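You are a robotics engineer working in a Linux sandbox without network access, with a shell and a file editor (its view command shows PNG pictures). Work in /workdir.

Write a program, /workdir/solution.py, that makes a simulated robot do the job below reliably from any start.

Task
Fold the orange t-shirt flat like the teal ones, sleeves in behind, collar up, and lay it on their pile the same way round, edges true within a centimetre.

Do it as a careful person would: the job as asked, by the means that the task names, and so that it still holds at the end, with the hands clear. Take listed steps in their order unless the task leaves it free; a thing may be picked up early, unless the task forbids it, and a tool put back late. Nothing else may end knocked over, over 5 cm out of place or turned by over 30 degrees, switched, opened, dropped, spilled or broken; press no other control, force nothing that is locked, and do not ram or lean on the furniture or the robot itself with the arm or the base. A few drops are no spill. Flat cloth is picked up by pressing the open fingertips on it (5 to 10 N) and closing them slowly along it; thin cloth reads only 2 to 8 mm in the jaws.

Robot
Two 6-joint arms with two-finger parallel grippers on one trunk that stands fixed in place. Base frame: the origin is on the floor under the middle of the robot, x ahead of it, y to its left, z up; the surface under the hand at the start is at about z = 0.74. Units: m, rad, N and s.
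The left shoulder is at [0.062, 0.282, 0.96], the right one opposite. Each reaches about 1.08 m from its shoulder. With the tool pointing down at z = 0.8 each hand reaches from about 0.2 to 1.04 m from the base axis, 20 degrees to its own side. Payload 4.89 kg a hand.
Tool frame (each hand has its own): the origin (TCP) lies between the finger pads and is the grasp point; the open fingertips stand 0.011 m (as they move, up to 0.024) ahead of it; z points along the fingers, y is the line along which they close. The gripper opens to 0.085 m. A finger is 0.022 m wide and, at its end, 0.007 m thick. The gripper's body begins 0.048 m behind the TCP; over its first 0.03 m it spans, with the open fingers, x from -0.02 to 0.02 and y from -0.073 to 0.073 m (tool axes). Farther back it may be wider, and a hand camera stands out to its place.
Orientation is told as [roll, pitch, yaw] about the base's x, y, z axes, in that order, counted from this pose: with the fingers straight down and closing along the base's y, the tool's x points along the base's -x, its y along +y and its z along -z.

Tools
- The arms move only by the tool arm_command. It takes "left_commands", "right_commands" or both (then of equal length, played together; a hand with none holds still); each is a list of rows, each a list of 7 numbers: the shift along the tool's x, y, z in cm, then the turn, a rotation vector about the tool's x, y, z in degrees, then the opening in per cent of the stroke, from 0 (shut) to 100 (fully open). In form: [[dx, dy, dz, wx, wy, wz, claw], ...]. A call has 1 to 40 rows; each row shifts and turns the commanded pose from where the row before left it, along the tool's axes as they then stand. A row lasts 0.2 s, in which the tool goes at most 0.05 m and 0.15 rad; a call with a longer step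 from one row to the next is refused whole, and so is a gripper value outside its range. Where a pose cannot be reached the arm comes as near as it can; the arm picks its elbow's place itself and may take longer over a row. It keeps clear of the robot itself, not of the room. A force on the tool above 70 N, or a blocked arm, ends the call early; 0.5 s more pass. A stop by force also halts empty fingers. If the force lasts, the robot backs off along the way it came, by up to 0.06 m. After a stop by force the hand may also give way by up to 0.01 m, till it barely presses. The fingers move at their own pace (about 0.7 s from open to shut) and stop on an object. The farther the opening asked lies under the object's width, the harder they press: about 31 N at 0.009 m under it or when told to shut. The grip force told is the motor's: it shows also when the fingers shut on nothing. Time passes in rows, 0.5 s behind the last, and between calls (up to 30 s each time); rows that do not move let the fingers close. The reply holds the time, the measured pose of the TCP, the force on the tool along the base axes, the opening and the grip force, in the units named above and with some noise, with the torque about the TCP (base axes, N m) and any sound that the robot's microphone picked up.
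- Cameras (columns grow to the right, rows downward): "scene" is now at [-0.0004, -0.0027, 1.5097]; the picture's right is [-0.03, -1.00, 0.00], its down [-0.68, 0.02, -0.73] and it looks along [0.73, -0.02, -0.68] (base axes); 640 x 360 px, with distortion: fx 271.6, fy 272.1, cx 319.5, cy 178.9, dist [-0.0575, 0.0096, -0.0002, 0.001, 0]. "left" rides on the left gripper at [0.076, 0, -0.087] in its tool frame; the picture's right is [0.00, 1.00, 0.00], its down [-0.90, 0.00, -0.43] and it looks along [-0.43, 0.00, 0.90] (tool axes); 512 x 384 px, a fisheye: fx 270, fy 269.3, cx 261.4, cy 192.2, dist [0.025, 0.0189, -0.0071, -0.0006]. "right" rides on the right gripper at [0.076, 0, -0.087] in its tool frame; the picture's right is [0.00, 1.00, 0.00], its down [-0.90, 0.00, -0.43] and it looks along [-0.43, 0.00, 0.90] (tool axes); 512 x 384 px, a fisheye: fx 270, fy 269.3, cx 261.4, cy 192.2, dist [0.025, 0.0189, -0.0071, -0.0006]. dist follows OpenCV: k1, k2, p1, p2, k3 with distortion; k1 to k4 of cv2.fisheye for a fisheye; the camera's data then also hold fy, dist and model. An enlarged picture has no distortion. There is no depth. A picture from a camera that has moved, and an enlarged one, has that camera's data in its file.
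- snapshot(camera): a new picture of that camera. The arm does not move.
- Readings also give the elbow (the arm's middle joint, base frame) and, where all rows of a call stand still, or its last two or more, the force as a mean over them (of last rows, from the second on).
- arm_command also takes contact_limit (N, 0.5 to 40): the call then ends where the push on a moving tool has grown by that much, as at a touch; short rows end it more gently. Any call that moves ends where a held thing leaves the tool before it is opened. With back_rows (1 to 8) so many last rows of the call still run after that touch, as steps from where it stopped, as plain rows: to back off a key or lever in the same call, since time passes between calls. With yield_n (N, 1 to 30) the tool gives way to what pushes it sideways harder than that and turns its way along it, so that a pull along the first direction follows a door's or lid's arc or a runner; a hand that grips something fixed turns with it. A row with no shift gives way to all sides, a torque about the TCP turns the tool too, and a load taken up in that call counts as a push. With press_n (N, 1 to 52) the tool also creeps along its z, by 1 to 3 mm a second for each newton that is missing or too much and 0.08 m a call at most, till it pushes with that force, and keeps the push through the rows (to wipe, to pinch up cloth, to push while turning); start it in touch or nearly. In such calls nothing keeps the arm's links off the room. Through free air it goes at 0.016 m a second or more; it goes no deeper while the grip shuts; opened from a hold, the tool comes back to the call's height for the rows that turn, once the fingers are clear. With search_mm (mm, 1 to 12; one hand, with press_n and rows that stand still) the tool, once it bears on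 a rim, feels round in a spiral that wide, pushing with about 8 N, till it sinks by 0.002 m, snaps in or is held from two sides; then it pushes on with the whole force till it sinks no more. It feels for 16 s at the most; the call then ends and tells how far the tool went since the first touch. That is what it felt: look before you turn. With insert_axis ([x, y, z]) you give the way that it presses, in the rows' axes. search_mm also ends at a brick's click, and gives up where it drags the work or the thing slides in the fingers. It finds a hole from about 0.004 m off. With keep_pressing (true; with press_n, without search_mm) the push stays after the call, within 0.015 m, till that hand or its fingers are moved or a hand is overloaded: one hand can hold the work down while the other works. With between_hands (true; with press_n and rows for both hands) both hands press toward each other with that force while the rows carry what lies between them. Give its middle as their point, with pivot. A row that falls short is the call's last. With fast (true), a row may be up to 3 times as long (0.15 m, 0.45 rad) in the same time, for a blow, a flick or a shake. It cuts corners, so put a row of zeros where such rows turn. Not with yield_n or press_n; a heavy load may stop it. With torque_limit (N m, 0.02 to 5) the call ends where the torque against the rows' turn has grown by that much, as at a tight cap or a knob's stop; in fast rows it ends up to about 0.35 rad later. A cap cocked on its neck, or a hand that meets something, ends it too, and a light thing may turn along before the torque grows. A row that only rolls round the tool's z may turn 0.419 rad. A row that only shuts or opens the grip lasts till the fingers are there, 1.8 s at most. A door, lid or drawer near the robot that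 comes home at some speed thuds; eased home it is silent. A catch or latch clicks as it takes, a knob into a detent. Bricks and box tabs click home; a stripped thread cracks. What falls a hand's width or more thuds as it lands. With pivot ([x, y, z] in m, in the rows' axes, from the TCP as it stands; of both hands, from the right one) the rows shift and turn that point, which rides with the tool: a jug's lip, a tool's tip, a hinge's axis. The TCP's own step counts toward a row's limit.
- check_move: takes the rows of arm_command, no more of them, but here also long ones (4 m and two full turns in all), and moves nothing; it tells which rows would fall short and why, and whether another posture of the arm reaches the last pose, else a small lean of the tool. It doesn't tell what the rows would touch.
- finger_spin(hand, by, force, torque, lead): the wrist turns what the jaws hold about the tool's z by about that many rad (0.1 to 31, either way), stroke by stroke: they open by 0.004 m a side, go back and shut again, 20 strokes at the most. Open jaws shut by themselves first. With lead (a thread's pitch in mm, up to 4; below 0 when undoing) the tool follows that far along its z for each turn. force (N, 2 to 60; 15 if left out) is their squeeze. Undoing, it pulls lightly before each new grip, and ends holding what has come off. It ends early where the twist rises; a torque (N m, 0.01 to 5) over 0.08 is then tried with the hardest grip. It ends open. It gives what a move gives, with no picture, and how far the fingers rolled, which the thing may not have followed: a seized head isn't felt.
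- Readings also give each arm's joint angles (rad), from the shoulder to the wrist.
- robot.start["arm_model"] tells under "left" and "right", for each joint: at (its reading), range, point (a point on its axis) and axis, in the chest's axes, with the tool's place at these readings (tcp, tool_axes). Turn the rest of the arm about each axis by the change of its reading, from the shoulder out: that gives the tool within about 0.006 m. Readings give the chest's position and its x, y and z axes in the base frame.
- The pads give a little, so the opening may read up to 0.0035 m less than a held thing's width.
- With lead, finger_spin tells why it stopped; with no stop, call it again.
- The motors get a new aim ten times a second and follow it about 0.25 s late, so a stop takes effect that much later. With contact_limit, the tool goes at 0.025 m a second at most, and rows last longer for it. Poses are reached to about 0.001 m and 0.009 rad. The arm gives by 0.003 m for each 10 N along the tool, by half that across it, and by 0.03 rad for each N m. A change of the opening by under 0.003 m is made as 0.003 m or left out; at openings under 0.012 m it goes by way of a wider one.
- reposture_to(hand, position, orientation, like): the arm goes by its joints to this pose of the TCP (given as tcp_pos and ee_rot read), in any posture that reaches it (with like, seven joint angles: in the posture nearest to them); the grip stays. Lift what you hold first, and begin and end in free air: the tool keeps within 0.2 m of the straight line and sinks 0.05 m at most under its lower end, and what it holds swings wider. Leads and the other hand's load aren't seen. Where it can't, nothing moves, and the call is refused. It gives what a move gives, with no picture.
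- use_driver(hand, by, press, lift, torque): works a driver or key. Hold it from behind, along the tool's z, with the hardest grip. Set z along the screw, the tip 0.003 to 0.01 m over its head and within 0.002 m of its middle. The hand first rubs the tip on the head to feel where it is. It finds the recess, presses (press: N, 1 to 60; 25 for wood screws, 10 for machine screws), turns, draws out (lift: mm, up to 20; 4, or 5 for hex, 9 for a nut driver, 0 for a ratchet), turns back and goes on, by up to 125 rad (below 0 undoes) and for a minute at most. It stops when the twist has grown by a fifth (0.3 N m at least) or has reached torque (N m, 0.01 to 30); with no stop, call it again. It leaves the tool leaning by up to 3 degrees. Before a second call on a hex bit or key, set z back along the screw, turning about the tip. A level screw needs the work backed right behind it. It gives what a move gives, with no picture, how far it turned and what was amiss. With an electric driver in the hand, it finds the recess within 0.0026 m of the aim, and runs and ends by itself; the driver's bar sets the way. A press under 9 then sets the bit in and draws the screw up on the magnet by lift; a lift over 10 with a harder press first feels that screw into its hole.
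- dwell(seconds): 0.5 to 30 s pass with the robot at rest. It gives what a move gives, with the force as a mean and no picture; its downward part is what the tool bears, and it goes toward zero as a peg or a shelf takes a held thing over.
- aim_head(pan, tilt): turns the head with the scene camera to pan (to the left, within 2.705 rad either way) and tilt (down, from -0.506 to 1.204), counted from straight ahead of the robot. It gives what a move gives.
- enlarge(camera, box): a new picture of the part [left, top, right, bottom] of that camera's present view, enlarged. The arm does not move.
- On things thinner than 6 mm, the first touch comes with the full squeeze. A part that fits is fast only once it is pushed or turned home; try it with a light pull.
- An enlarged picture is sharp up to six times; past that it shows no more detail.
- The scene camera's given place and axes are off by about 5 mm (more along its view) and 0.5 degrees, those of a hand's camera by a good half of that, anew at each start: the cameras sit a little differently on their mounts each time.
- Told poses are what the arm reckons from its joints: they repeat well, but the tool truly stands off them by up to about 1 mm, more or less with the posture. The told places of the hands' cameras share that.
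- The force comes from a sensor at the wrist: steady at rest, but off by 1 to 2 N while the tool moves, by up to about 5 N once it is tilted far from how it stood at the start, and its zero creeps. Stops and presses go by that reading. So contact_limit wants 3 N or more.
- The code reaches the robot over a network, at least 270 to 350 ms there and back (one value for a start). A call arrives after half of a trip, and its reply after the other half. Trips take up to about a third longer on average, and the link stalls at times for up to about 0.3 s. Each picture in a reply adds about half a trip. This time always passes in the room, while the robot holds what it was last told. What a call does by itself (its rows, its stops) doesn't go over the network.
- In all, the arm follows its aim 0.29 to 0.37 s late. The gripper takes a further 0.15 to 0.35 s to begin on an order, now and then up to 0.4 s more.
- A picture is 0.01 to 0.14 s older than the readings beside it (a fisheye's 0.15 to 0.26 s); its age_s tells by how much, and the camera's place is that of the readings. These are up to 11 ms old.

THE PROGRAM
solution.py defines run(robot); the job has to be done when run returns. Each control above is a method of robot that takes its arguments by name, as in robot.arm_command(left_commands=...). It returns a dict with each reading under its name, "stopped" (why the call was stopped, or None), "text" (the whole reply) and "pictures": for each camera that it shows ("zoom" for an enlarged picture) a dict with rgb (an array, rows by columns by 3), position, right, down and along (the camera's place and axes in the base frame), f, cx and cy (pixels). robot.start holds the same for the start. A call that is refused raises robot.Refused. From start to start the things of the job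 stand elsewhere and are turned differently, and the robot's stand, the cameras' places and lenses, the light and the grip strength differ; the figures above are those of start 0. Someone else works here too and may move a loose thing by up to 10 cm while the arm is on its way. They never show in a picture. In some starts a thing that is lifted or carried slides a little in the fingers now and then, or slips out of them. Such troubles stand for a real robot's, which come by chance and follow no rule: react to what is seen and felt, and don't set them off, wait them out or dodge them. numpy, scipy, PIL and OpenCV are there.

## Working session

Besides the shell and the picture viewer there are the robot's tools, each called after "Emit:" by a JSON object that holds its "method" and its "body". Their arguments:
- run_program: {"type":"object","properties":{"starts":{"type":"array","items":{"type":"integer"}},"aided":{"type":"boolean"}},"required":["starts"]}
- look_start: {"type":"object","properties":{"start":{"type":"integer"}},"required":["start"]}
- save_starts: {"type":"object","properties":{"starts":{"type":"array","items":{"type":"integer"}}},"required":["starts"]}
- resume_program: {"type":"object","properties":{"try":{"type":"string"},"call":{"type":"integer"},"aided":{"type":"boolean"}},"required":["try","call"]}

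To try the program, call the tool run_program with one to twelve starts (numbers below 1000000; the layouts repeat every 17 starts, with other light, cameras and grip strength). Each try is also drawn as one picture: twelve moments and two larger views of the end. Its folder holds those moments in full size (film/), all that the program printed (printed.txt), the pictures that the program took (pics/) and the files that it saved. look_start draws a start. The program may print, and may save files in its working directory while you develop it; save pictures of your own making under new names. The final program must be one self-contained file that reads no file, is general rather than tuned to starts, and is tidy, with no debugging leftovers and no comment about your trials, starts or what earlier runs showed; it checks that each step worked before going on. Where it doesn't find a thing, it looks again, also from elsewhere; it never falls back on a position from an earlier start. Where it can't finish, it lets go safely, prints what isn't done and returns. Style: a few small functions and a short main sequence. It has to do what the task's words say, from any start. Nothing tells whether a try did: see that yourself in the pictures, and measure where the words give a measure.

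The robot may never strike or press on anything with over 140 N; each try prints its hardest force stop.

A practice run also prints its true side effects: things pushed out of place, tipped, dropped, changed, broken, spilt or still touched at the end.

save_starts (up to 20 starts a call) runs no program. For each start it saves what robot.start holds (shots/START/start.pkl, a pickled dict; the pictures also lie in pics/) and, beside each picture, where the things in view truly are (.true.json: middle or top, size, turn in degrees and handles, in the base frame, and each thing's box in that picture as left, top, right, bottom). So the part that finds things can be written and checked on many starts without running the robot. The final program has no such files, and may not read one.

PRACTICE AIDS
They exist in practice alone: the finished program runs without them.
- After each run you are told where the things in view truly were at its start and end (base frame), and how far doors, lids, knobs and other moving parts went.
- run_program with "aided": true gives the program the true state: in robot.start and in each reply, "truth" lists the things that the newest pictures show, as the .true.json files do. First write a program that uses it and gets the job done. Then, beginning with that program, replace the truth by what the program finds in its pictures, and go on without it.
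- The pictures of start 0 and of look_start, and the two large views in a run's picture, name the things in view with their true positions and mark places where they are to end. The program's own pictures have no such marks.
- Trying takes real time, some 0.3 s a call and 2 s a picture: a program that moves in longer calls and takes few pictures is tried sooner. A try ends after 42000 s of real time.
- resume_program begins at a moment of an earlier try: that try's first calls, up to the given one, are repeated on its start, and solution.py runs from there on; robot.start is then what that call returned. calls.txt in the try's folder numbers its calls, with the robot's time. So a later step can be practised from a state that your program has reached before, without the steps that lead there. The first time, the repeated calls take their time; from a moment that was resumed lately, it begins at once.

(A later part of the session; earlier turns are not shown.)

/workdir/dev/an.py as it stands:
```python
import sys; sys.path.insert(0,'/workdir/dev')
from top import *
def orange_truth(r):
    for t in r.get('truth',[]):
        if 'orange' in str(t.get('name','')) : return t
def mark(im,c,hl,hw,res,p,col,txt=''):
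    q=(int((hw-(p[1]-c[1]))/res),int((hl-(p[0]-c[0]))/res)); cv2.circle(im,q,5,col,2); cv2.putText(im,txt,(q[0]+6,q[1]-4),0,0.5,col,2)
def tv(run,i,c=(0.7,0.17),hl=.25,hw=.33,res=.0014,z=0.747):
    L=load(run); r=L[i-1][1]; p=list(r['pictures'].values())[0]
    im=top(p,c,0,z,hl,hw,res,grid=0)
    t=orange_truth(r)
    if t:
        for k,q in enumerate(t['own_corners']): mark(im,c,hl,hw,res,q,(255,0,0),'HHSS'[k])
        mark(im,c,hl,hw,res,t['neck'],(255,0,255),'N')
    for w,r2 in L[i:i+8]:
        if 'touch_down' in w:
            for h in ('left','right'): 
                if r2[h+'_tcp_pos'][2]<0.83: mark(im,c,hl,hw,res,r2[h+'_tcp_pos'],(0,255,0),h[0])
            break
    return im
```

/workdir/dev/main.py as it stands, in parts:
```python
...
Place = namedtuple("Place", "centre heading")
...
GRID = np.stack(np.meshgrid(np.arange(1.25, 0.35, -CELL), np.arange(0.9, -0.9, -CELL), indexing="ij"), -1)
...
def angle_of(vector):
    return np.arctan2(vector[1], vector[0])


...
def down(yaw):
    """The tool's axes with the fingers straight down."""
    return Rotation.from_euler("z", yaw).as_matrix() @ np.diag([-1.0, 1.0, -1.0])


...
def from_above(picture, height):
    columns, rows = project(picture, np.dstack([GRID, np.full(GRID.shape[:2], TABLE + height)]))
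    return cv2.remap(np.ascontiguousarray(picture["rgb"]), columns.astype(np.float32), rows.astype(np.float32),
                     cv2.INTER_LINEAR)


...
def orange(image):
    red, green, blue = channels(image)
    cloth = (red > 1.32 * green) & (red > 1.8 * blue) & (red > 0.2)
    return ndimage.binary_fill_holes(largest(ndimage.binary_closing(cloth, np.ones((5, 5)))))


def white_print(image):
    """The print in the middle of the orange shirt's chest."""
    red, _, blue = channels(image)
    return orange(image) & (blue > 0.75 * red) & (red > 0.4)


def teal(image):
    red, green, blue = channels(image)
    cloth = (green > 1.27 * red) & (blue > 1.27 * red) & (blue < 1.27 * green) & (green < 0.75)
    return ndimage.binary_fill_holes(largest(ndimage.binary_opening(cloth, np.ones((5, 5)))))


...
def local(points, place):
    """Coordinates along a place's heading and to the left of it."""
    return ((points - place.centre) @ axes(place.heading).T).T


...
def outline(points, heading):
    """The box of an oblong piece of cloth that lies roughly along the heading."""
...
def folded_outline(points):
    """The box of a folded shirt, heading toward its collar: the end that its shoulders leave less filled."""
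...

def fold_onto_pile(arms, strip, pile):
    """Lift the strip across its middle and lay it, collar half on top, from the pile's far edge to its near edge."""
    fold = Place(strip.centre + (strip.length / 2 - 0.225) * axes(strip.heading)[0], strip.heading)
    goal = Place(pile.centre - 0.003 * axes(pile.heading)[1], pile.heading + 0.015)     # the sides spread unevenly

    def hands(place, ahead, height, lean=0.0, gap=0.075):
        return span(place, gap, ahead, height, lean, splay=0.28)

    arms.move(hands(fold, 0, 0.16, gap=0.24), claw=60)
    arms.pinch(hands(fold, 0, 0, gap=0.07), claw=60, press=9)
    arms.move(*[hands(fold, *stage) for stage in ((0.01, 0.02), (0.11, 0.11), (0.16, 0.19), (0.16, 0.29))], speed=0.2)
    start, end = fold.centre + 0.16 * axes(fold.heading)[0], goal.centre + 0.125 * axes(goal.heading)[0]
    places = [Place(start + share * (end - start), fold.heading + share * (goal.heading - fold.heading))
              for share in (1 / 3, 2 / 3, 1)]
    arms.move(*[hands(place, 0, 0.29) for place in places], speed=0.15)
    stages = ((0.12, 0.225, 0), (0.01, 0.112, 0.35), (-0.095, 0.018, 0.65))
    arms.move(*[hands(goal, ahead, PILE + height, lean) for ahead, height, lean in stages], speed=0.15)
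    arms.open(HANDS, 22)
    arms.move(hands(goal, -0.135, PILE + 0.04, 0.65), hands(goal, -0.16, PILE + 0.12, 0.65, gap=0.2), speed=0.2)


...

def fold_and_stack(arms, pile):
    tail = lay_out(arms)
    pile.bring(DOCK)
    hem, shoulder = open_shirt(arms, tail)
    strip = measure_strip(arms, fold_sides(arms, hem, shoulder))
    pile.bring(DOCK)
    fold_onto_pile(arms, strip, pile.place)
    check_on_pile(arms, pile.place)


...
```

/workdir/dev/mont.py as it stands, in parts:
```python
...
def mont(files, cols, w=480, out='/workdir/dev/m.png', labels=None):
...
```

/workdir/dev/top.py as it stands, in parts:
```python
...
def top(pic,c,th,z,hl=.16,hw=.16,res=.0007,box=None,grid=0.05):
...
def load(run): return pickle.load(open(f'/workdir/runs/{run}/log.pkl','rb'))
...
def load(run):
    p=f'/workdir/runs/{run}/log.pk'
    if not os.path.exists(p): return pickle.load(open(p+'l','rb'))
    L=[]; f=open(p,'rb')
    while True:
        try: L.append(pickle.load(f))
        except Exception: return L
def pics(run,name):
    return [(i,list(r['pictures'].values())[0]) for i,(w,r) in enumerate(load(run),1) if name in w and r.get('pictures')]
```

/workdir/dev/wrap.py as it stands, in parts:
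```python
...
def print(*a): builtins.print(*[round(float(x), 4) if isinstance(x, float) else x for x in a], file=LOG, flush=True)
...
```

View /workdir/dev/m.png

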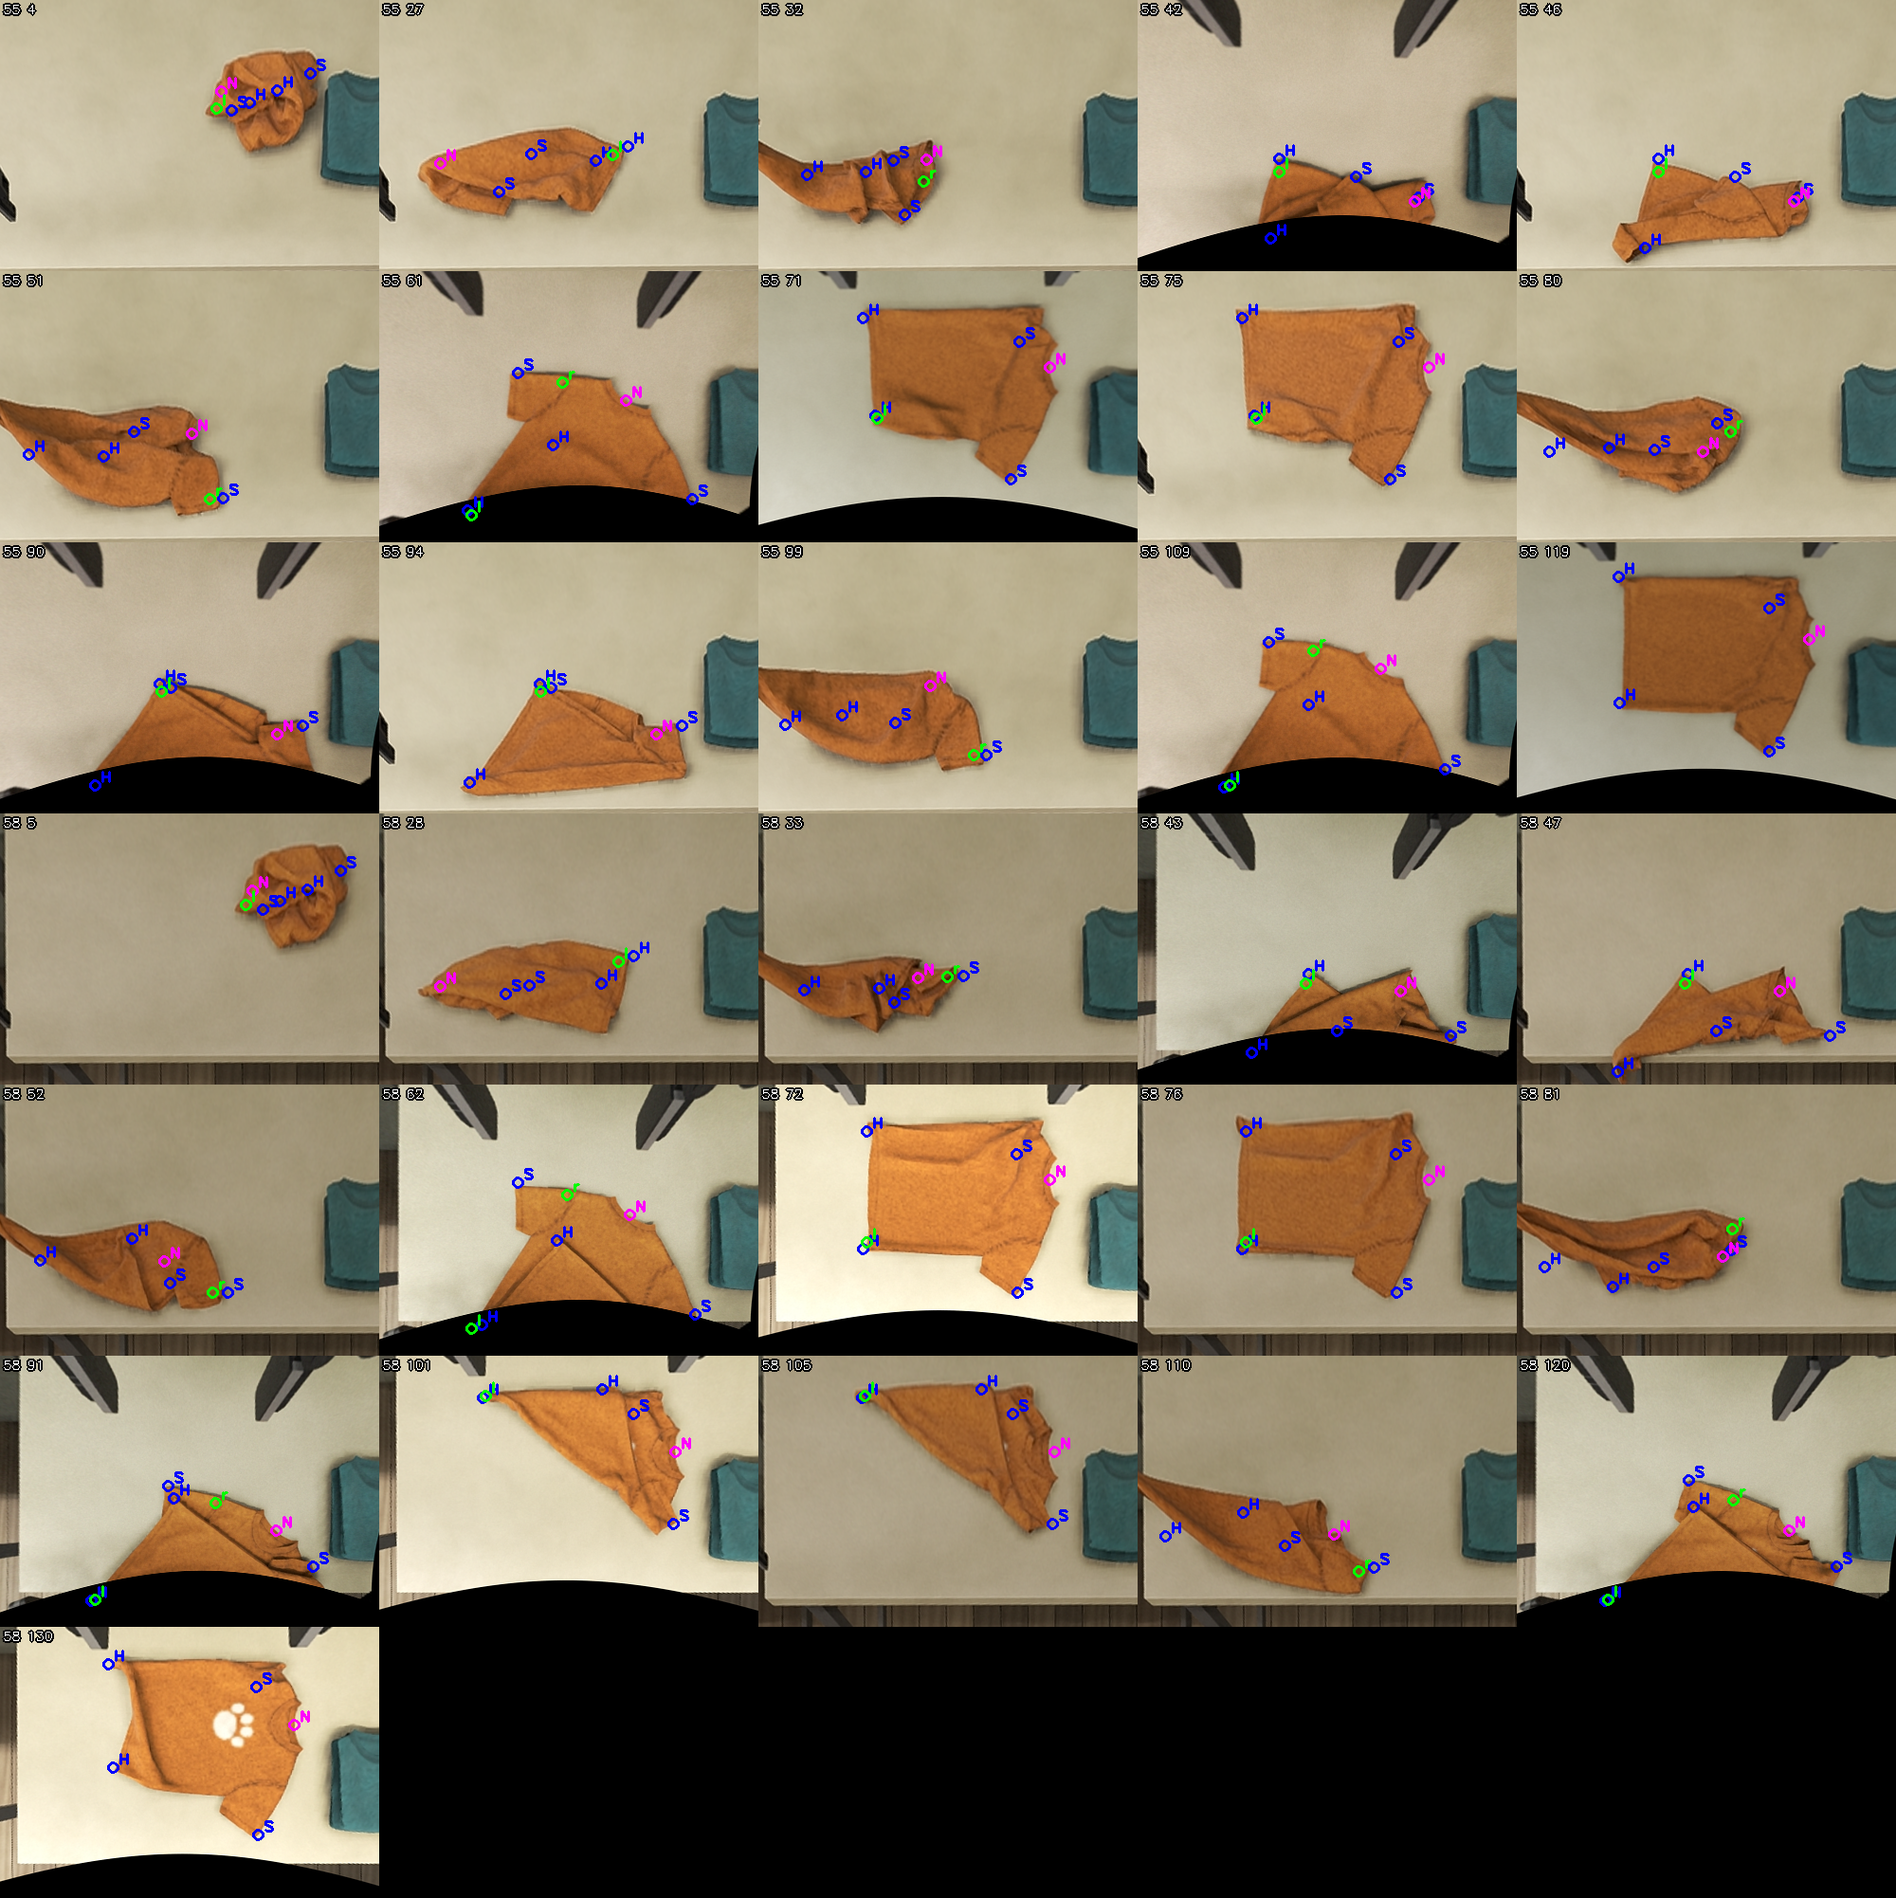

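```bash
cd /workdir; cat > dev/a9.py <<'E'
import sys,glob,re; sys.path.insert(0,'/workdir/dev')
from an import *
import main as S
ims=[];labs=[]
R=sys.argv[1]
for s in sys.argv[2:]:
    run=f'{R}_start{s}'; L=load(run)
    for i,p in pics(run,'check_on_pile'):
        j,q=[x for x in pics(run,'locate') if x[0]<i][-1]
        k,st=[x for x in pics(run,'strip') if x[0]<i][-1]
        f,fl=[x for x in pics(run,'fold_line') if x[0]<i][-1]
        pile=S.folded_outline(S.GRID[S.teal(S.from_above(q,0.032))])
        ims.append(top(fl,(0.77,0.14),-np.pi/2,0.747,.26,.26,.0013,grid=0)); labs.append(f'{s} flat {f}')
        ims.append(top(st,(0.69,0.18),-np.pi/4,0.754,.24,.24,.0012,grid=0)); labs.append(f'{s} strip {k}')
        ims.append(top(p,pile.centre,pile.heading,0.742+0.06,.15,.15,.00075,box=(.229,.189),grid=0)); labs.append(f'{s} {i}')
mont(ims,6,320,labels=labs); print(len(ims))
E
python3 dev/a9.py 023 54 57 59 60 61 63 64
```

```text
21
```

View /workdir/dev/m.png

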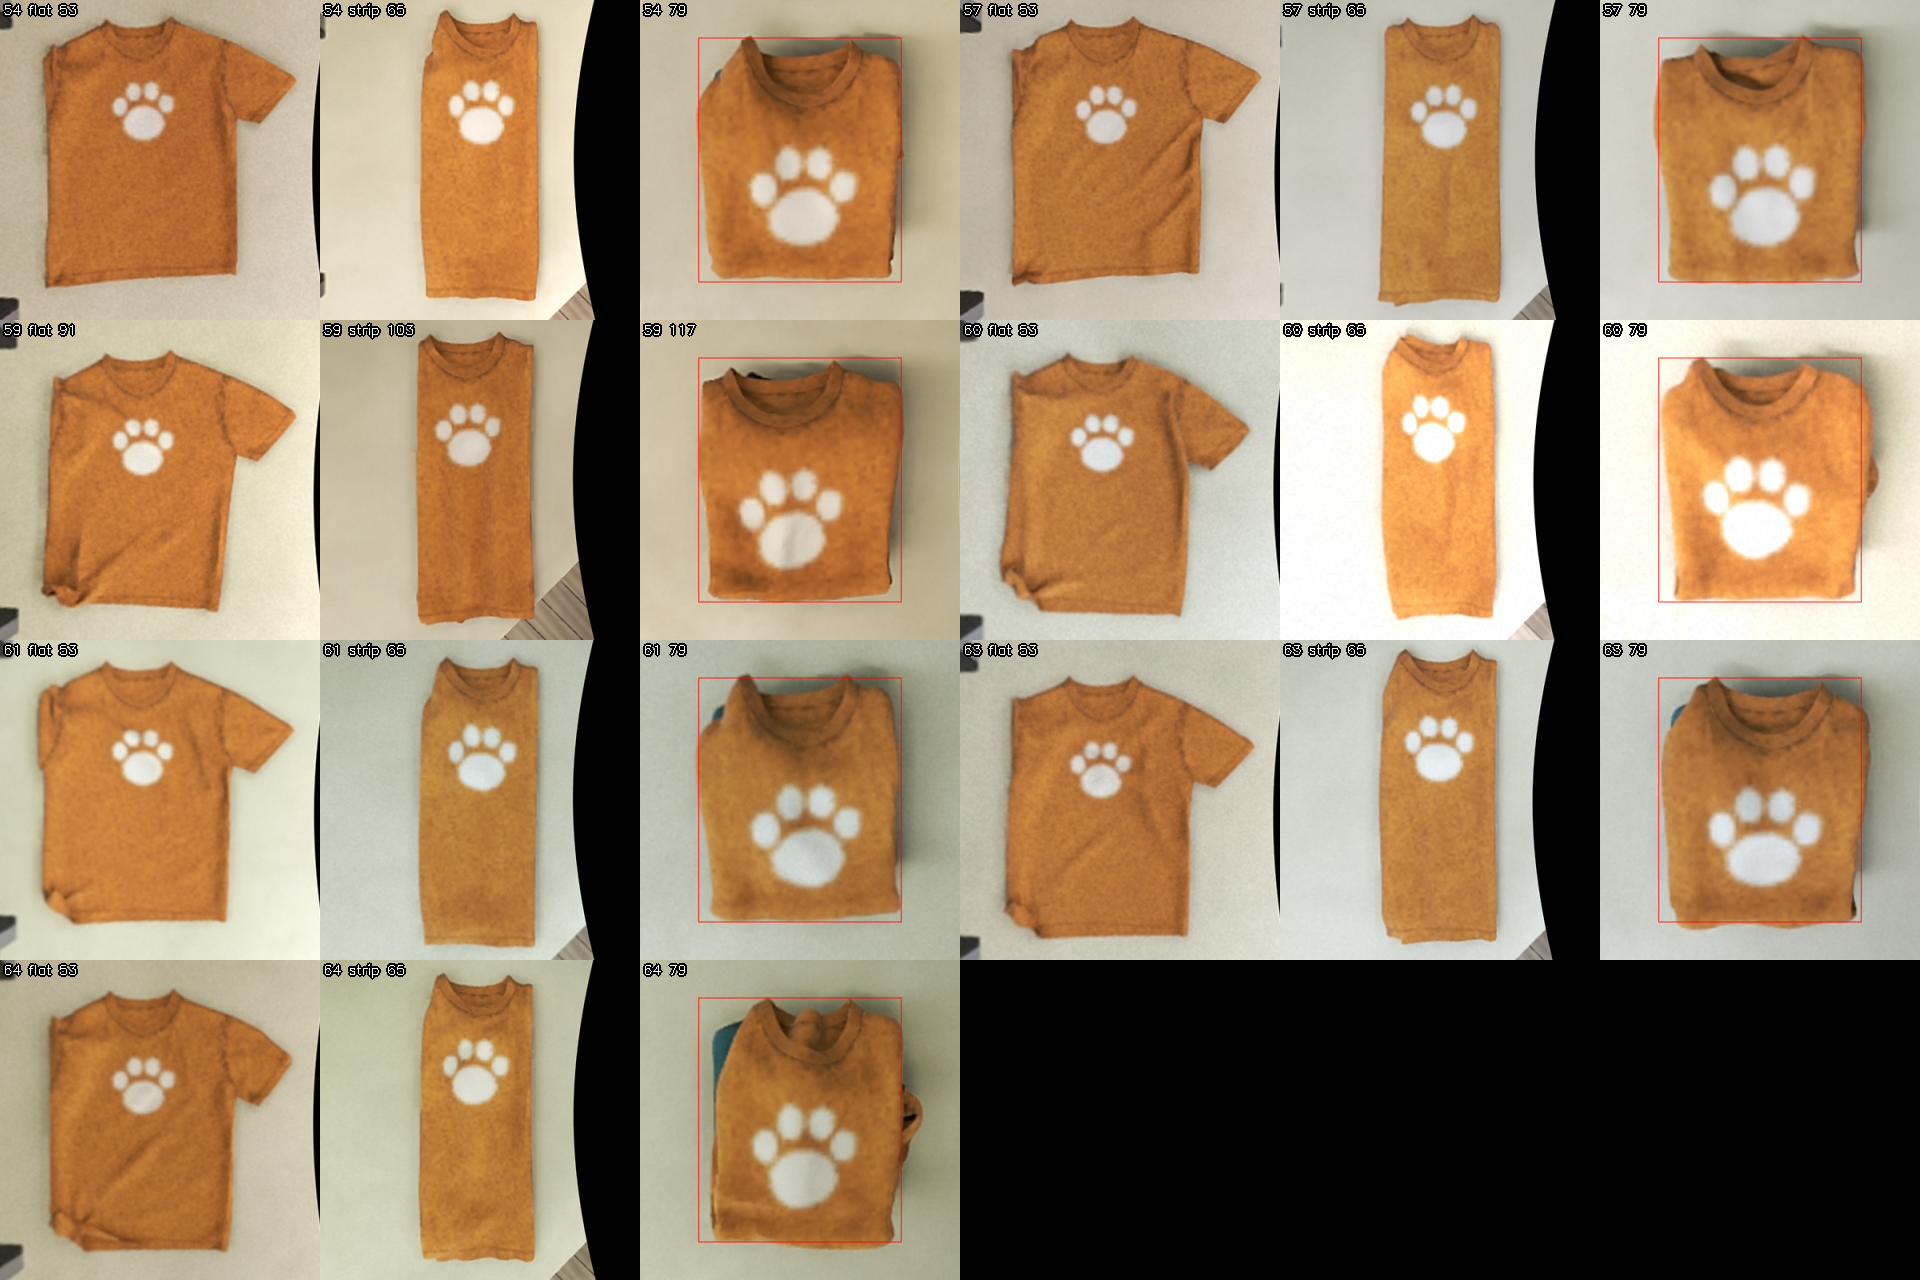

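```bash
cd /workdir; cat > dev/a10.py <<'E'
import sys,glob,re; sys.path.insert(0,'/workdir/dev')
from an import *
import main as S
np.set_printoptions(precision=0,suppress=True,linewidth=200)
for R in sys.argv[1:]:
  for d in sorted(glob.glob(f'/workdir/runs/{R}_start*')):
    run=os.path.basename(d); L=load(run)
    for i,p in pics(run,'check_on_pile')[:1 if R=='020' else 9]:
        j,q=[x for x in pics(run,'look') if x[0]<i and 'strip' not in L[x[0]-1][0] and 'check' not in L[x[0]-1][0]][-1]
        k,st=[x for x in pics(run,'strip') if x[0]<i][-1]
        pile=S.folded_outline(S.GRID[S.teal(S.from_above(q,0.032))])
        pts=S.GRID[S.orange(S.from_above(st,0.012))]
        try: strip=S.outline(pts,-np.pi/4)
        except Exception as e: continue
        ch=S.GRID[S.white_print(S.from_above(st,0.012))]
        out=f'{run} w={strip.width.mean()*1e3:.0f} pr={S.local(ch,strip)[1].mean()*1e3:+.0f}'
        for n,pl in ((k,strip),(i,pile)):
            t=orange_truth(L[n-1][1])
            if not t: continue
            c=np.array(t['own_corners']+[t['neck']])
            loc=S.local(c[:,:2],pl).T*1e3
            out+=' |'+' '.join(f'{a}({x:4.0f},{y:4.0f})' for a,(x,y) in zip('HHSSN',loc))
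        print(out)
E
python3 dev/a10.py 020 022 023; python3 - <<'E'
import sys; sys.path.insert(0,'/workdir/dev')
from an import *
L=load('023_start64'); print(orange_truth(L[78][1])); print([t for t in L[3][1].get('truth',[])][1:])
E
```

```text
020_start17 w=164 pr=+4 |H(-209,  33) H(-196, -29) S( 145,  56) S(  93, -43) N( 212,   7) |H(  55,  43) H(  41, -50) S(  75,  21) S(  11, -52) N( 114,   2)
020_start18 w=165 pr=+0 |H(-210,  30) H(-196, -29) S( 147,  60) S( 112, -54) N( 212,   2) |H(  64,  52) H(  64, -50) S(  74,  22) S(  21, -34) N( 111,   3)
020_start21 w=160 pr=+4 |H(-205,  48) H(-198, -35) S( 139,  66) S(  94, -35) N( 207,  17) |H(  66,  46) H(  10, -43) S(  58,  38) S(   3, -49) N(  94,   8)
020_start24 w=165 pr=+6 |H(-207,   7) H(-205, -52) S( 132,  56) S( 103, -51) N( 203,  10) |H(  43,  37) H(  40, -66) S(  57,  37) S(  18, -44) N(  95,  14)
020_start27 w=164 pr=-7 |H(-204,  48) H(-209, -25) S( 133,  69) S( 104, -24) N( 207,  -7) |H(  47,  39) H(  47, -58) S(  70,  33) S(  35, -18) N( 103,  -1)
020_start33 w=161 pr=+3 |H(-212,  38) H(-204, -22) S( 134,  64) S(  93, -36) N( 205,  13) |H(  73,  60) H(  46, -43) S(  68,  16) S(  16, -41) N(  95,  20)
022_start42 w=170 pr=+5 |H(-209,  50) H(-211, -33) S( 127,  57) S(  91, -32) N( 202,   9) |H(  69,  57) H(  44, -59) S(  60,  30) S(  20,  -8) N(  98,  13)
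022_start43 w=412 pr=+72 |H( -29,-205) H(  50,-204) S( -11, 129) S(  30,  95) N( -15, 209) |H(  69,  29) H(  33, -97) S(  58, -10) S(  31, -24) N( 107,  16)
022_start46 w=173 pr=+3 |H(-197,  13) H(-214, -40) S( 123,  58) S( 122, -40) N( 207,   6) |H(  64,  28) H(  56, -73) S(  44,  40) S(  64,  -4) N( 103,  11)
022_start51 w=402 pr=+68 |H( -57,-210) H(  33,-202) S( -16, 136) S(  21,  67) N( -15, 208) |H(  53,  40) H(  39, -88) S(  72,  -1) S(  33, -20) N( 116,  28)
023_start54 w=169 pr=-0 |H(-211,  23) H(-207, -36) S( 126,  59) S( 105, -22) N( 208,   9) |H(  56,  40) H(  58, -45) S(  42,  44) S(  43,  -1) N( 103,   8)
023_start57 w=170 pr=-3 |H(-211,  48) H(-200, -26) S( 137,  69) S( 114, -43) N( 212,   7) |H(  64,  76) H(  66, -49) S(  70,  34) S(  32, -25) N( 104,   9)
023_start59 w=168 pr=+10 |H(-219,  28) H(-201, -54) S( 146,  44) S( 108, -69) N( 211,  10) |H(  72,  18) H(  58, -57) S(  54,  28) S(  32, -55) N(  98,   9)
023_start60 w=162 pr=+8 |H(-192,  37) H(-211, -40) S( 125,  42) S(  94, -20) N( 204,  18) |H(  53,  10) H(  23, -97) S(  63,  11) S(  21, -25) N( 102,  11)
023_start61 w=167 pr=-3 |H(-199,  34) H(-208, -28) S( 129,  59) S( 118, -43) N( 205,   5) |H(  66,  47) H(  61, -29) S(  37,  61) S(  41, -21) N( 102,   7)
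023_start63 w=167 pr=+0 |H(-197,  28) H(-208, -23) S( 133,  62) S( 118, -46) N( 209,   4) |H(  38,  29) H(  45, -50) S(  54,  43) S(  45, -33) N( 102,  -5)
023_start64 w=163 pr=+3 |H(-202,  36) H(-211, -34) S( 119,  55) S( 113, -47) N( 207,   4) |H(  63,  10) H(  22, -97) S(  41,  36) S(  30, -54) N( 108, -11)
{'name': 'orange t-shirt', 'centre': [0.67, -0.264, 0.797], 'corners': [[0.784, -0.351, 0.785], [0.794, -0.206, 0.784], [0.576, -0.178, 0.809], [0.572, -0.335, 0.809]], 'top_z': 0.821, 'own_corners': [[0.747, -0.244, 0.785], [0.706, -0.351, 0.797], [0.725, -0.218, 0.804], [0.714, -0.308, 0.792]], 'lies_open': 0.28, 'neck': [0.792, -0.265, 0.797]}
[]
```

View /workdir/runs/023_start64/film.png

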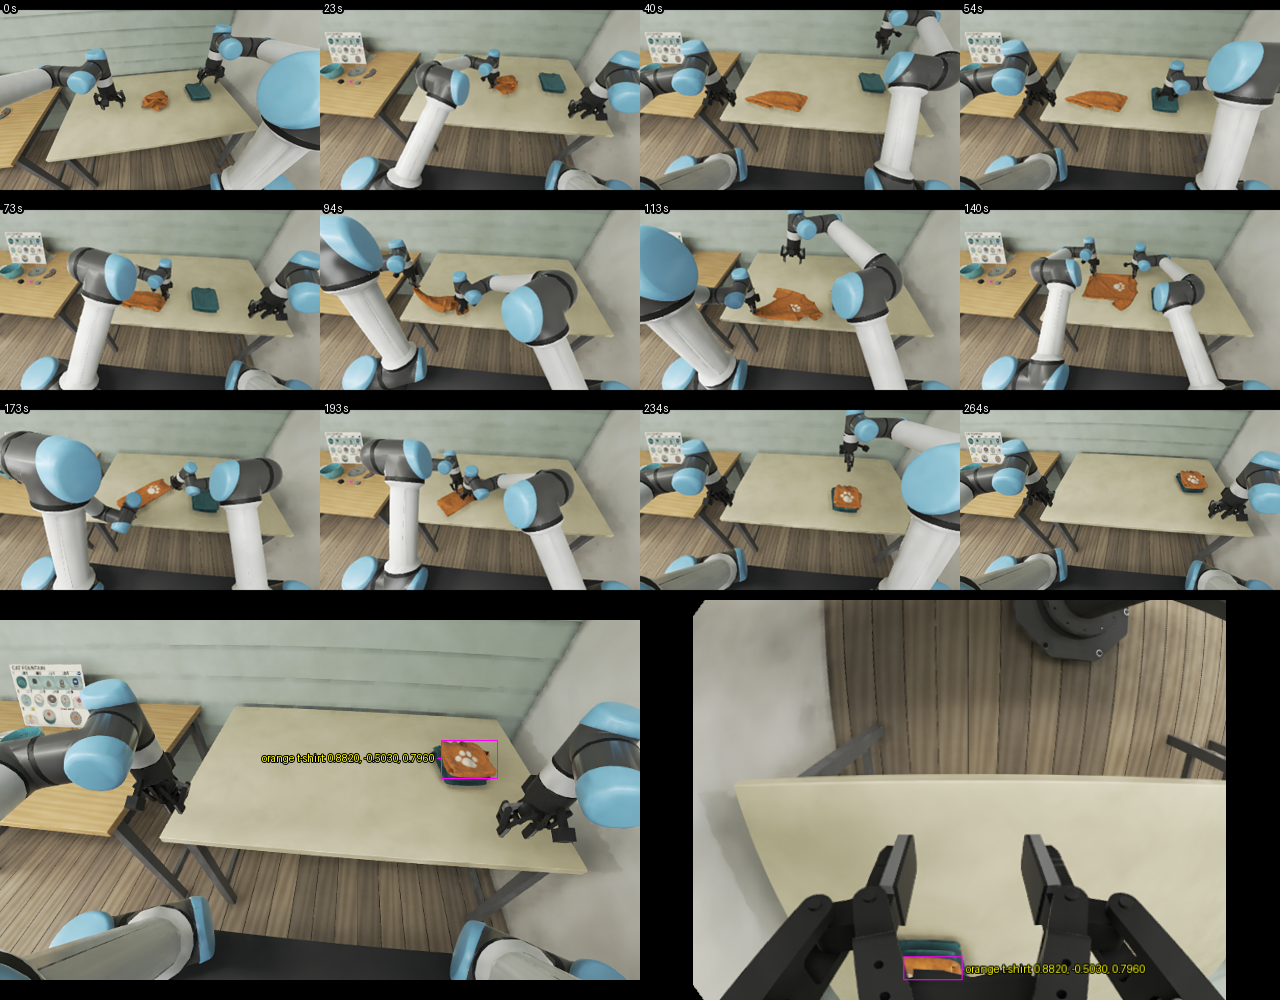

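```bash
cd /workdir; for r in 023_start54 023_start57 023_start63 023_start60 023_start64 022_start43; do echo == $r; grep -E 'fold_onto_pile' runs/$r/log.txt | cut -c1-250 | sed -E 's/arm_ //; s/fold_and_stack//; s/fold_onto_pile//; s/ w[0-9]+ / /; s/ +/ /g' | sed -n '3,9p'; done; python3 - <<'E'
import sys; sys.path.insert(0,'/workdir/dev')
from an import *
L=load('023_start64')
for i in range(68,80): 
    t=orange_truth(L[i][1]); print(i+1,L[i][0],t and t['own_corners'])
E
```

```text
== 023_start54
[71] /pinch t=201.7 l:[0.714, 0.2139, 0.7701][0.002, -0.272, -2.358] F[-1.1, 0.3, 8.8] 7.1 r:[0.6572, 0.1574, 0.7697][0.002, -0.291, 0.78] F[-0.3, 0.0, 10.2] 6.5 
[72] / t=204.8 l:[0.8266, 0.1038, 1.0489][0.111, -0.244, -2.394] F[-1.8, -1.9, -0.4] 7.1 r:[0.7663, 0.0406, 1.048][0.0, -0.279, 0.78] F[1.1, 1.1, -1.1] 6.5 
[73] / t=208.3 l:[0.8018, -0.2086, 1.0504][0.295, -0.489, -1.674] F[-1.4, -2.3, -0.5] 7.1 r:[0.8063, -0.3004, 1.055][0.003, -0.272, 1.576] F[0.2, 1.1, -1.3] 6.5 
[74] / t=211.9 l:[0.5731, -0.2128, 0.8188][0.67, -0.218, -1.733] F[0.5, -2.1, 1.3] 6.8 r:[0.5744, -0.2996, 0.8183][-0.67, -0.225, 1.754] F[0.5, 1.0, 0.4] 5.9 
[75] /open t=213.5 l:[0.573, -0.2129, 0.819][0.67, -0.225, -1.733] F[-0.4, -1.5, 0.7] 19.2 r:[0.5745, -0.2994, 0.8183][-0.668, -0.225, 1.749] F[0.1, 0.4, 0.1] 19.2 
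[76] / t=215.8 l:[0.508, -0.1516, 0.9193][0.667, -0.216, -1.742] F[-0.5, -2.0, 0.8] 18.9 r:[0.5083, -0.3648, 0.9193][-0.67, -0.227, 1.749] F[-0.5, 0.3, -0.1] 19.2 
== 023_start57
[71] /pinch t=207.2 l:[0.7089, 0.2172, 0.77][0.0, -0.274, -2.367] F[-1.2, -0.6, 8.6] 5.9 r:[0.6498, 0.1594, 0.7702][0.004, -0.281, 0.768] F[-2.1, -0.1, 10.1] 7.0 
[72] / t=210.4 l:[0.8206, 0.1068, 1.0491][0.098, -0.244, -2.391] F[-1.1, -0.6, -1.2] 5.6 r:[0.7598, 0.0451, 1.0483][-0.005, -0.274, 0.78] F[-0.5, 1.6, -0.9] 6.3 
[73] / t=214.8 l:[0.8053, -0.2023, 1.0513][0.307, -0.501, -1.682] F[-0.7, -1.0, -1.4] 5.6 r:[0.8104, -0.2948, 1.0544][-0.002, -0.278, 1.576] F[-1.3, 2.5, -0.7] 6.3 
[74] / t=219.2 l:[0.5776, -0.2108, 0.8166][0.67, -0.218, -1.735] F[-0.4, 0.8, -0.7] 5.6 r:[0.5784, -0.2971, 0.8178][-0.667, -0.223, 1.753] F[-1.4, 1.1, -1.0] 5.9 
[75] /open t=220.8 l:[0.5776, -0.2106, 0.8173][0.672, -0.218, -1.735] F[-0.7, 1.0, -1.0] 18.9 r:[0.5784, -0.2971, 0.8178][-0.667, -0.223, 1.753] F[-1.4, 1.1, -1.2] 19.2 
[76] / t=223.0 l:[0.5116, -0.1469, 0.919][0.663, -0.222, -1.735] F[-1.0, 0.4, -1.3] 18.9 r:[0.5128, -0.3603, 0.9194][-0.668, -0.223, 1.753] F[-1.0, 0.8, -1.2] 19.2 
== 023_start63
[71] /pinch t=207.0 l:[0.7172, 0.2138, 0.7702][0.004, -0.281, -2.358] F[-0.2, -1.0, 8.7] 6.6 r:[0.66, 0.1576, 0.7694][-0.002, -0.285, 0.78] F[0.2, 0.6, 8.3] 6.2 
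[72] / t=210.3 l:[0.829, 0.1032, 1.0482][0.108, -0.23, -2.386] F[-1.1, 0.1, -0.8] 6.2 r:[0.7705, 0.0416, 1.0481][0.005, -0.274, 0.779] F[0.1, 0.2, 0.0] 6.2 
[73] / t=213.7 l:[0.8052, -0.2062, 1.0532][0.309, -0.501, -1.696] F[-0.5, -1.7, -0.4] 6.2 r:[0.8121, -0.2977, 1.055][-0.006, -0.281, 1.566] F[-0.6, 2.1, 0.6] 5.9 
[74] / t=217.1 l:[0.5788, -0.2072, 0.8183][0.674, -0.224, -1.749] F[1.5, -3.1, 2.2] 6.2 r:[0.5757, -0.2968, 0.8187][-0.663, -0.218, 1.738] F[-0.8, 2.2, -0.4] 5.9 
[75] /open t=219.6 l:[0.5791, -0.2072, 0.8172][0.674, -0.223, -1.747] F[0.4, 0.3, 0.5] 18.3 r:[0.5768, -0.2977, 0.8184][-0.661, -0.22, 1.738] F[-1.4, -0.7, -0.3] 18.7 
[76] / t=222.5 l:[0.5146, -0.1463, 0.9205][0.663, -0.218, -1.747] F[0.5, 0.4, 0.7] 18.3 r:[0.5117, -0.3582, 0.9188][-0.67, -0.218, 1.742] F[-1.4, -0.4, -0.9] 18.7 
== 023_start60
[71] /pinch t=209.6 l:[0.7128, 0.2175, 0.7696][0.0, -0.279, -2.335] F[-1.5, -1.1, 9.8] 7.5 r:[0.6555, 0.1594, 0.7696][-0.004, -0.285, 0.797] F[2.4, -0.3, 9.9] 5.7 
[72] / t=212.8 l:[0.8247, 0.1091, 1.0502][0.101, -0.248, -2.368] F[-0.4, 0.2, -0.3] 7.2 r:[0.7686, 0.045, 1.0485][0.002, -0.276, 0.805] F[1.0, -0.3, -0.7] 5.7 
[73] / t=217.0 l:[0.8027, -0.1997, 1.0493][0.29, -0.482, -1.679] F[-1.1, 0.1, 0.0] 7.2 r:[0.8084, -0.2924, 1.0538][0.002, -0.282, 1.567] F[1.4, -0.4, -1.2] 5.7 
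[74] / t=221.2 l:[0.5757, -0.2067, 0.8174][0.672, -0.218, -1.745] F[-0.9, 1.3, 1.2] 7.2 r:[0.5758, -0.2954, 0.8184][-0.672, -0.223, 1.75] F[1.0, -1.6, 0.4] 5.7 
[75] /open t=222.8 l:[0.5756, -0.2067, 0.8173][0.672, -0.218, -1.745] F[-0.9, 1.6, 0.9] 19.2 r:[0.5758, -0.2955, 0.8183][-0.672, -0.223, 1.749] F[0.7, -1.8, 0.3] 18.3 
[76] / t=224.7 l:[0.5092, -0.1443, 0.9197][0.668, -0.225, -1.74] F[-1.6, 1.7, 0.7] 19.2 r:[0.5096, -0.3566, 0.9196][-0.667, -0.225, 1.749] F[0.4, -1.0, 0.5] 18.3 
== 023_start64
[71] /pinch t=199.5 l:[0.716, 0.221, 0.7698][0.004, -0.277, -2.363] F[-0.3, -2.3, 10.1] 6.5 r:[0.6568, 0.1635, 0.7708][0.004, -0.285, 0.775] F[0.7, 1.5, 9.7] 6.5 
[72] / t=202.6 l:[0.8251, 0.1089, 1.0477][0.11, -0.232, -2.395] F[-1.3, -1.5, -1.3] 6.1 r:[0.7666, 0.0491, 1.0486][-0.004, -0.278, 0.777] F[0.6, 0.7, 0.1] 6.5 
[73] / t=207.0 l:[0.8034, -0.2067, 1.0517][0.286, -0.494, -1.656] F[0.8, -2.6, 0.4] 6.1 r:[0.8117, -0.2981, 1.0548][0.002, -0.279, 1.588] F[-0.5, 0.9, 0.9] 6.1 
[74] / t=210.5 l:[0.5747, -0.2143, 0.8178][0.669, -0.217, -1.726] F[3.2, -2.1, 3.9] 6.1 r:[0.5752, -0.3042, 0.8189][-0.668, -0.225, 1.768] F[0.8, 1.8, 2.2] 5.1 
[75] /open t=212.8 l:[0.5749, -0.2142, 0.818][0.667, -0.217, -1.726] F[2.9, -0.9, 3.5] 18.8 r:[0.5756, -0.305, 0.8186][-0.666, -0.217, 1.766] F[0.5, 1.2, 0.8] 18.4 
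[76] / t=215.6 l:[0.5088, -0.1541, 0.9192][0.67, -0.225, -1.721] F[1.9, -1.2, 2.6] 18.8 r:[0.5139, -0.3693, 0.9188][-0.669, -0.225, 1.768] F[-0.5, 1.7, 0.8] 18.4 
== 022_start43
[99] /pinch t=286.5 l:[0.6905, 0.1201, 0.77][0.003, -0.29, -0.822] F[0.3, -3.1, 9.4] 6.8 r:[0.7445, 0.06, 0.7699][0.0, -0.283, 2.318] F[0.6, 0.2, 9.0] 6.8 
[100] / t=289.7 l:[0.8059, 0.2299, 1.0484][-0.002, -0.274, -0.827] F[1.4, -1.2, -0.4] 6.8 r:[0.8536, 0.1589, 1.0442][-0.623, -0.169, 2.457] F[0.7, -0.4, -0.9] 5.9 
[101] / t=294.2 l:[0.801, -0.2032, 1.0519][0.293, -0.476, -1.705] F[2.8, -3.4, 0.7] 6.4 r:[0.8054, -0.295, 1.055][-0.005, -0.274, 1.547] F[-0.5, 1.3, -0.3] 5.9 
[102] / t=298.5 l:[0.5764, -0.2007, 0.8167][0.675, -0.224, -1.773] F[2.0, -0.7, 3.1] 6.4 r:[0.5719, -0.2878, 0.8187][-0.663, -0.222, 1.716] F[1.8, -0.8, -1.1] 5.9 
[103] /open t=300.9 l:[0.5763, -0.2006, 0.8167][0.675, -0.224, -1.773] F[2.0, -0.6, 1.6] 18.5 r:[0.572, -0.2888, 0.818][-0.663, -0.222, 1.718] F[1.7, -1.6, -1.4] 18.7 
[104] / t=302.9 l:[0.5106, -0.1379, 0.9194][0.67, -0.222, -1.764] F[1.9, -0.7, 0.9] 18.5 r:[0.5059, -0.3499, 0.9189][-0.672, -0.227, 1.721] F[1.7, -1.8, -1.8] 18.7 
69 arm_ fold_onto_pile/pinch [[0.579, 0.351, 0.742], [0.523, 0.308, 0.742], [0.818, 0.135, 0.746], [0.741, 0.068, 0.741]]
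70 arm_ pinch/touch_down [[0.579, 0.351, 0.742], [0.523, 0.308, 0.742], [0.818, 0.135, 0.746], [0.741, 0.068, 0.741]]
71 arm_ fold_onto_pile/pinch [[0.595, 0.339, 0.742], [0.537, 0.295, 0.742], [0.803, 0.15, 0.746], [0.725, 0.08, 0.741]]
72 arm_ fold_and_stack/fold_onto_pile [[0.825, 0.089, 0.844], [0.739, 0.033, 0.839], [0.848, 0.097, 0.9], [0.77, 0.044, 0.891]]
73 arm_ fold_and_stack/fold_onto_pile [[0.801, -0.253, 0.852], [0.794, -0.33, 0.846], [0.819, -0.216, 0.907], [0.806, -0.298, 0.897]]
74 arm_ fold_and_stack/fold_onto_pile [[0.746, -0.244, 0.787], [0.704, -0.35, 0.799], [0.723, -0.218, 0.805], [0.713, -0.307, 0.792]]
75 arm_ fold_onto_pile/open [[0.747, -0.244, 0.785], [0.707, -0.351, 0.797], [0.725, -0.218, 0.804], [0.714, -0.308, 0.792]]
76 arm_ fold_and_stack/fold_onto_pile [[0.747, -0.244, 0.785], [0.706, -0.351, 0.797], [0.725, -0.218, 0.804], [0.714, -0.308, 0.792]]
77 arm_ fold_and_stack/check_on_pile [[0.747, -0.244, 0.785], [0.706, -0.351, 0.797], [0.725, -0.218, 0.804], [0.714, -0.308, 0.792]]
78 arm_ check_on_pile/look_down [[0.747, -0.244, 0.785], [0.706, -0.351, 0.797], [0.725, -0.218, 0.804], [0.714, -0.308, 0.792]]
79 snap check_on_pile/look_down [[0.747, -0.244, 0.785], [0.706, -0.351, 0.797], [0.725, -0.218, 0.804], [0.714, -0.308, 0.792]]
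80 arm_ let_go/open [[0.747, -0.244, 0.785], [0.706, -0.351, 0.797], [0.725, -0.218, 0.804], [0.714, -0.308, 0.792]]
```

```bash
cd /workdir; cat > dev/a11.py <<'E'
import sys,glob,re; sys.path.insert(0,'/workdir/dev')
from an import *
import main as S
from scipy.spatial.transform import Rotation
def tip(r,h): return np.array(r[h+'_tcp_pos'])+S.TIP*(Rotation.from_euler('xyz',r[h+'_ee_rot']).as_matrix()@S.down(0))[:,2]
for R in sys.argv[1:]:
  for d in sorted(glob.glob(f'/workdir/runs/{R}_start*')):
    run=os.path.basename(d); L=load(run)
    ks=[i for i,(w,r) in enumerate(L) if w.endswith('fold_onto_pile/pinch')][1::2][:1]
    for k in ks:
        print(run, f"w {L[k][1]['left_gripper_width']*1e3:.1f} {L[k][1]['right_gripper_width']*1e3:.1f}")
        for i in range(k+1,k+4):
            r=L[i][1]; a,b=tip(r,'left'),tip(r,'right'); pl=S.Place((a+b)[:2]/2,S.angle_of(a-b)-np.pi/2)
            t=orange_truth(r)
            if not t: continue
            c=np.array(t['own_corners']+[t['neck']]); loc=S.local(c[:,:2],pl).T*1e3
            print('   ',f'dt={r["t"]-L[i-1][1]["t"]:.1f}',' '.join(f'{n}({x:4.0f},{y:4.0f},{(z-(a+b)[2]/2)*1e3:4.0f})' for n,(x,y),z in zip('HHSSN',loc,c[:,2])))
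E
python3 dev/a11.py 022 023
```

```text
022_start42 w 7.2 7.2
    dt=3.2 H(   7,  63,-182) H(   2, -45,-187) S(  13,  41,-151) S(   5,  -9,-129) N(  29,  16,-197)
    dt=3.3 H(  -2,  44,-188) H(   4, -49,-185) S(   2,  34,-152) S(   4, -13,-129) N(  14,  12,-197)
    dt=3.9 H( 161,  59, -10) H( 138, -56,   1) S( 152,  33, -10) S( 113,  -6,   1) N( 190,  17, -17)
022_start43 w 6.8 6.8
    dt=3.2 H(  -4,  31,-184) H(  -0, -68,-181) S(  25,   4,-144) S(  -0, -34,-125) N(  52,  12,-199)
    dt=4.5 H( -19,  22,-185) H( -16, -88,-178) S(  15,  -1,-152) S( -11, -36,-127) N(  39,   4,-200)
    dt=4.3 H( 162,  34, -11) H( 131, -93, -10) S( 152,  -5,  -5) S( 126, -20, -13) N( 201,  22, -17)
022_start46 w 6.0 6.0
    dt=3.1 H(  -0,  35,-179) H(   2, -67,-195) S(  21,  44,-137) S(   9,  -4,-159) N(  35,   9,-202)
    dt=3.6 H( -23,  19,-179) H( -11, -64,-195) S(  15,  32,-139) S( -12, -11,-159) N(   3,   8,-202)
    dt=3.4 H( 159,  30, -10) H( 152, -71,  -4) S( 137,  41,   6) S( 160,  -2,  -9) N( 198,  14, -17)
022_start51 w 6.4 6.8
    dt=3.3 H(  -7,  45,-188) H(   6, -67,-169) S(  20,  -6,-164) S(  -8, -18,-134) N(  46,  21,-205)
    dt=5.5 H(  -9,  27,-191) H( -15, -65,-172) S(  11,  -3,-168) S( -15, -23,-141) N(  63,  13,-201)
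    dt=4.2 H( 146,  44, -16) H( 134, -84,  -6) S( 165,   4, -13) S( 126, -17, -10) N( 208,  32,  -8)
023_start54 w 7.1 6.5
    dt=3.1 H(  -3,  43,-186) H(  -3, -50,-186) S(  31,  49,-129) S(  -1,  -6,-140) N(  45,   0,-200)
    dt=3.5 H( -15,  26,-193) H( -12, -52,-185) S(  32,  36,-132) S(  -9, -15,-144) N(  19,  -8,-203)
    dt=3.6 H( 150,  40,   0) H( 151, -45, -13) S( 136,  44,  12) S( 137,  -1, -10) N( 197,   6, -18)
023_start57 w 5.9 7.0
    dt=3.2 H(   6,  77,-188) H(   5, -40,-180) S(  21,  44,-159) S(   1, -26,-134) N(  29,   9,-206)
    dt=4.4 H(  12,  52,-193) H(  -8, -41,-181) S(  11,  30,-159) S( -11, -26,-133) N(  -4,  10,-203)
    dt=4.4 H( 159,  78, -14) H( 159, -47, -13) S( 164,  36,   0) S( 126, -22, -12) N( 199,  11, -17)
023_start59 w 6.1 7.1
    dt=3.3 H(  -3,  41,-197) H(  -8, -56,-179) S(  13,  28,-154) S(  -1, -57,-126) N(  26,   9,-203)
    dt=4.3 H( -30,  14,-193) H(  -6, -50,-181) S(  -3,  26,-154) S(   1, -52,-128) N(  32,  10,-198)
    dt=3.4 H( 167,  20, -12) H( 152, -55,  -7) S( 150,  30,   3) S( 124, -53,   6) N( 194,  10, -18)
023_start60 w 7.5 5.7
    dt=3.2 H(  -2,  30,-174) H(  -4, -74,-178) S(  24,  21,-151) S(  -7, -15,-125) N(  48,  15,-198)
    dt=4.2 H( -10,   2,-173) H( -14, -78,-178) S(   4,  12,-155) S( -10, -26,-124) N(  18,   8,-202)
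    dt=4.2 H( 147,  12, -15) H( 114, -92,  -3) S( 156,  14,  -2) S( 114, -21,  -5) N( 196,  13, -17)
023_start61 w 5.5 7.5
    dt=3.1 H(   5,  58,-181) H(   4, -21,-185) S(  31,  63,-124) S(   1, -15,-148) N(  42,   5,-200)
    dt=3.6 H(  -9,  30,-188) H(  -7, -29,-185) S(  33,  50,-128) S(  -4, -19,-149) N(  18,   2,-201)
    dt=3.3 H( 162,  47, -10) H( 155, -28, -15) S( 133,  60,  17) S( 135, -21, -10) N( 197,   7, -18)
023_start63 w 6.6 6.2
    dt=3.3 H(  -6,  51,-176) H(  -1, -34,-184) S(  32,  56,-142) S(   9, -25,-146) N(  42,   4,-202)
    dt=3.4 H( -15,  32,-180) H(   1, -38,-185) S(  31,  48,-143) S(   9, -29,-148) N(  22,  -0,-205)
    dt=3.4 H( 133,  36, -18) H( 139, -43,  -5) S( 146,  50,   9) S( 140, -27,  -7) N( 198,   3, -18)
023_start64 w 6.5 6.5
    dt=3.1 H(  12,  27,-182) H(  -8, -73,-187) S(  22,  50,-126) S(   6, -43,-135) N(  53,  -3,-200)
    dt=4.4 H(  -9,   2,-180) H( -19, -75,-186) S(  10,  38,-125) S(  -6, -43,-135) N(  62, -12,-191)
    dt=3.5 H( 158,  15, -14) H( 115, -91,  -2) S( 135,  41,   4) S( 125, -48,  -9) N( 204,  -4,  -2)
```

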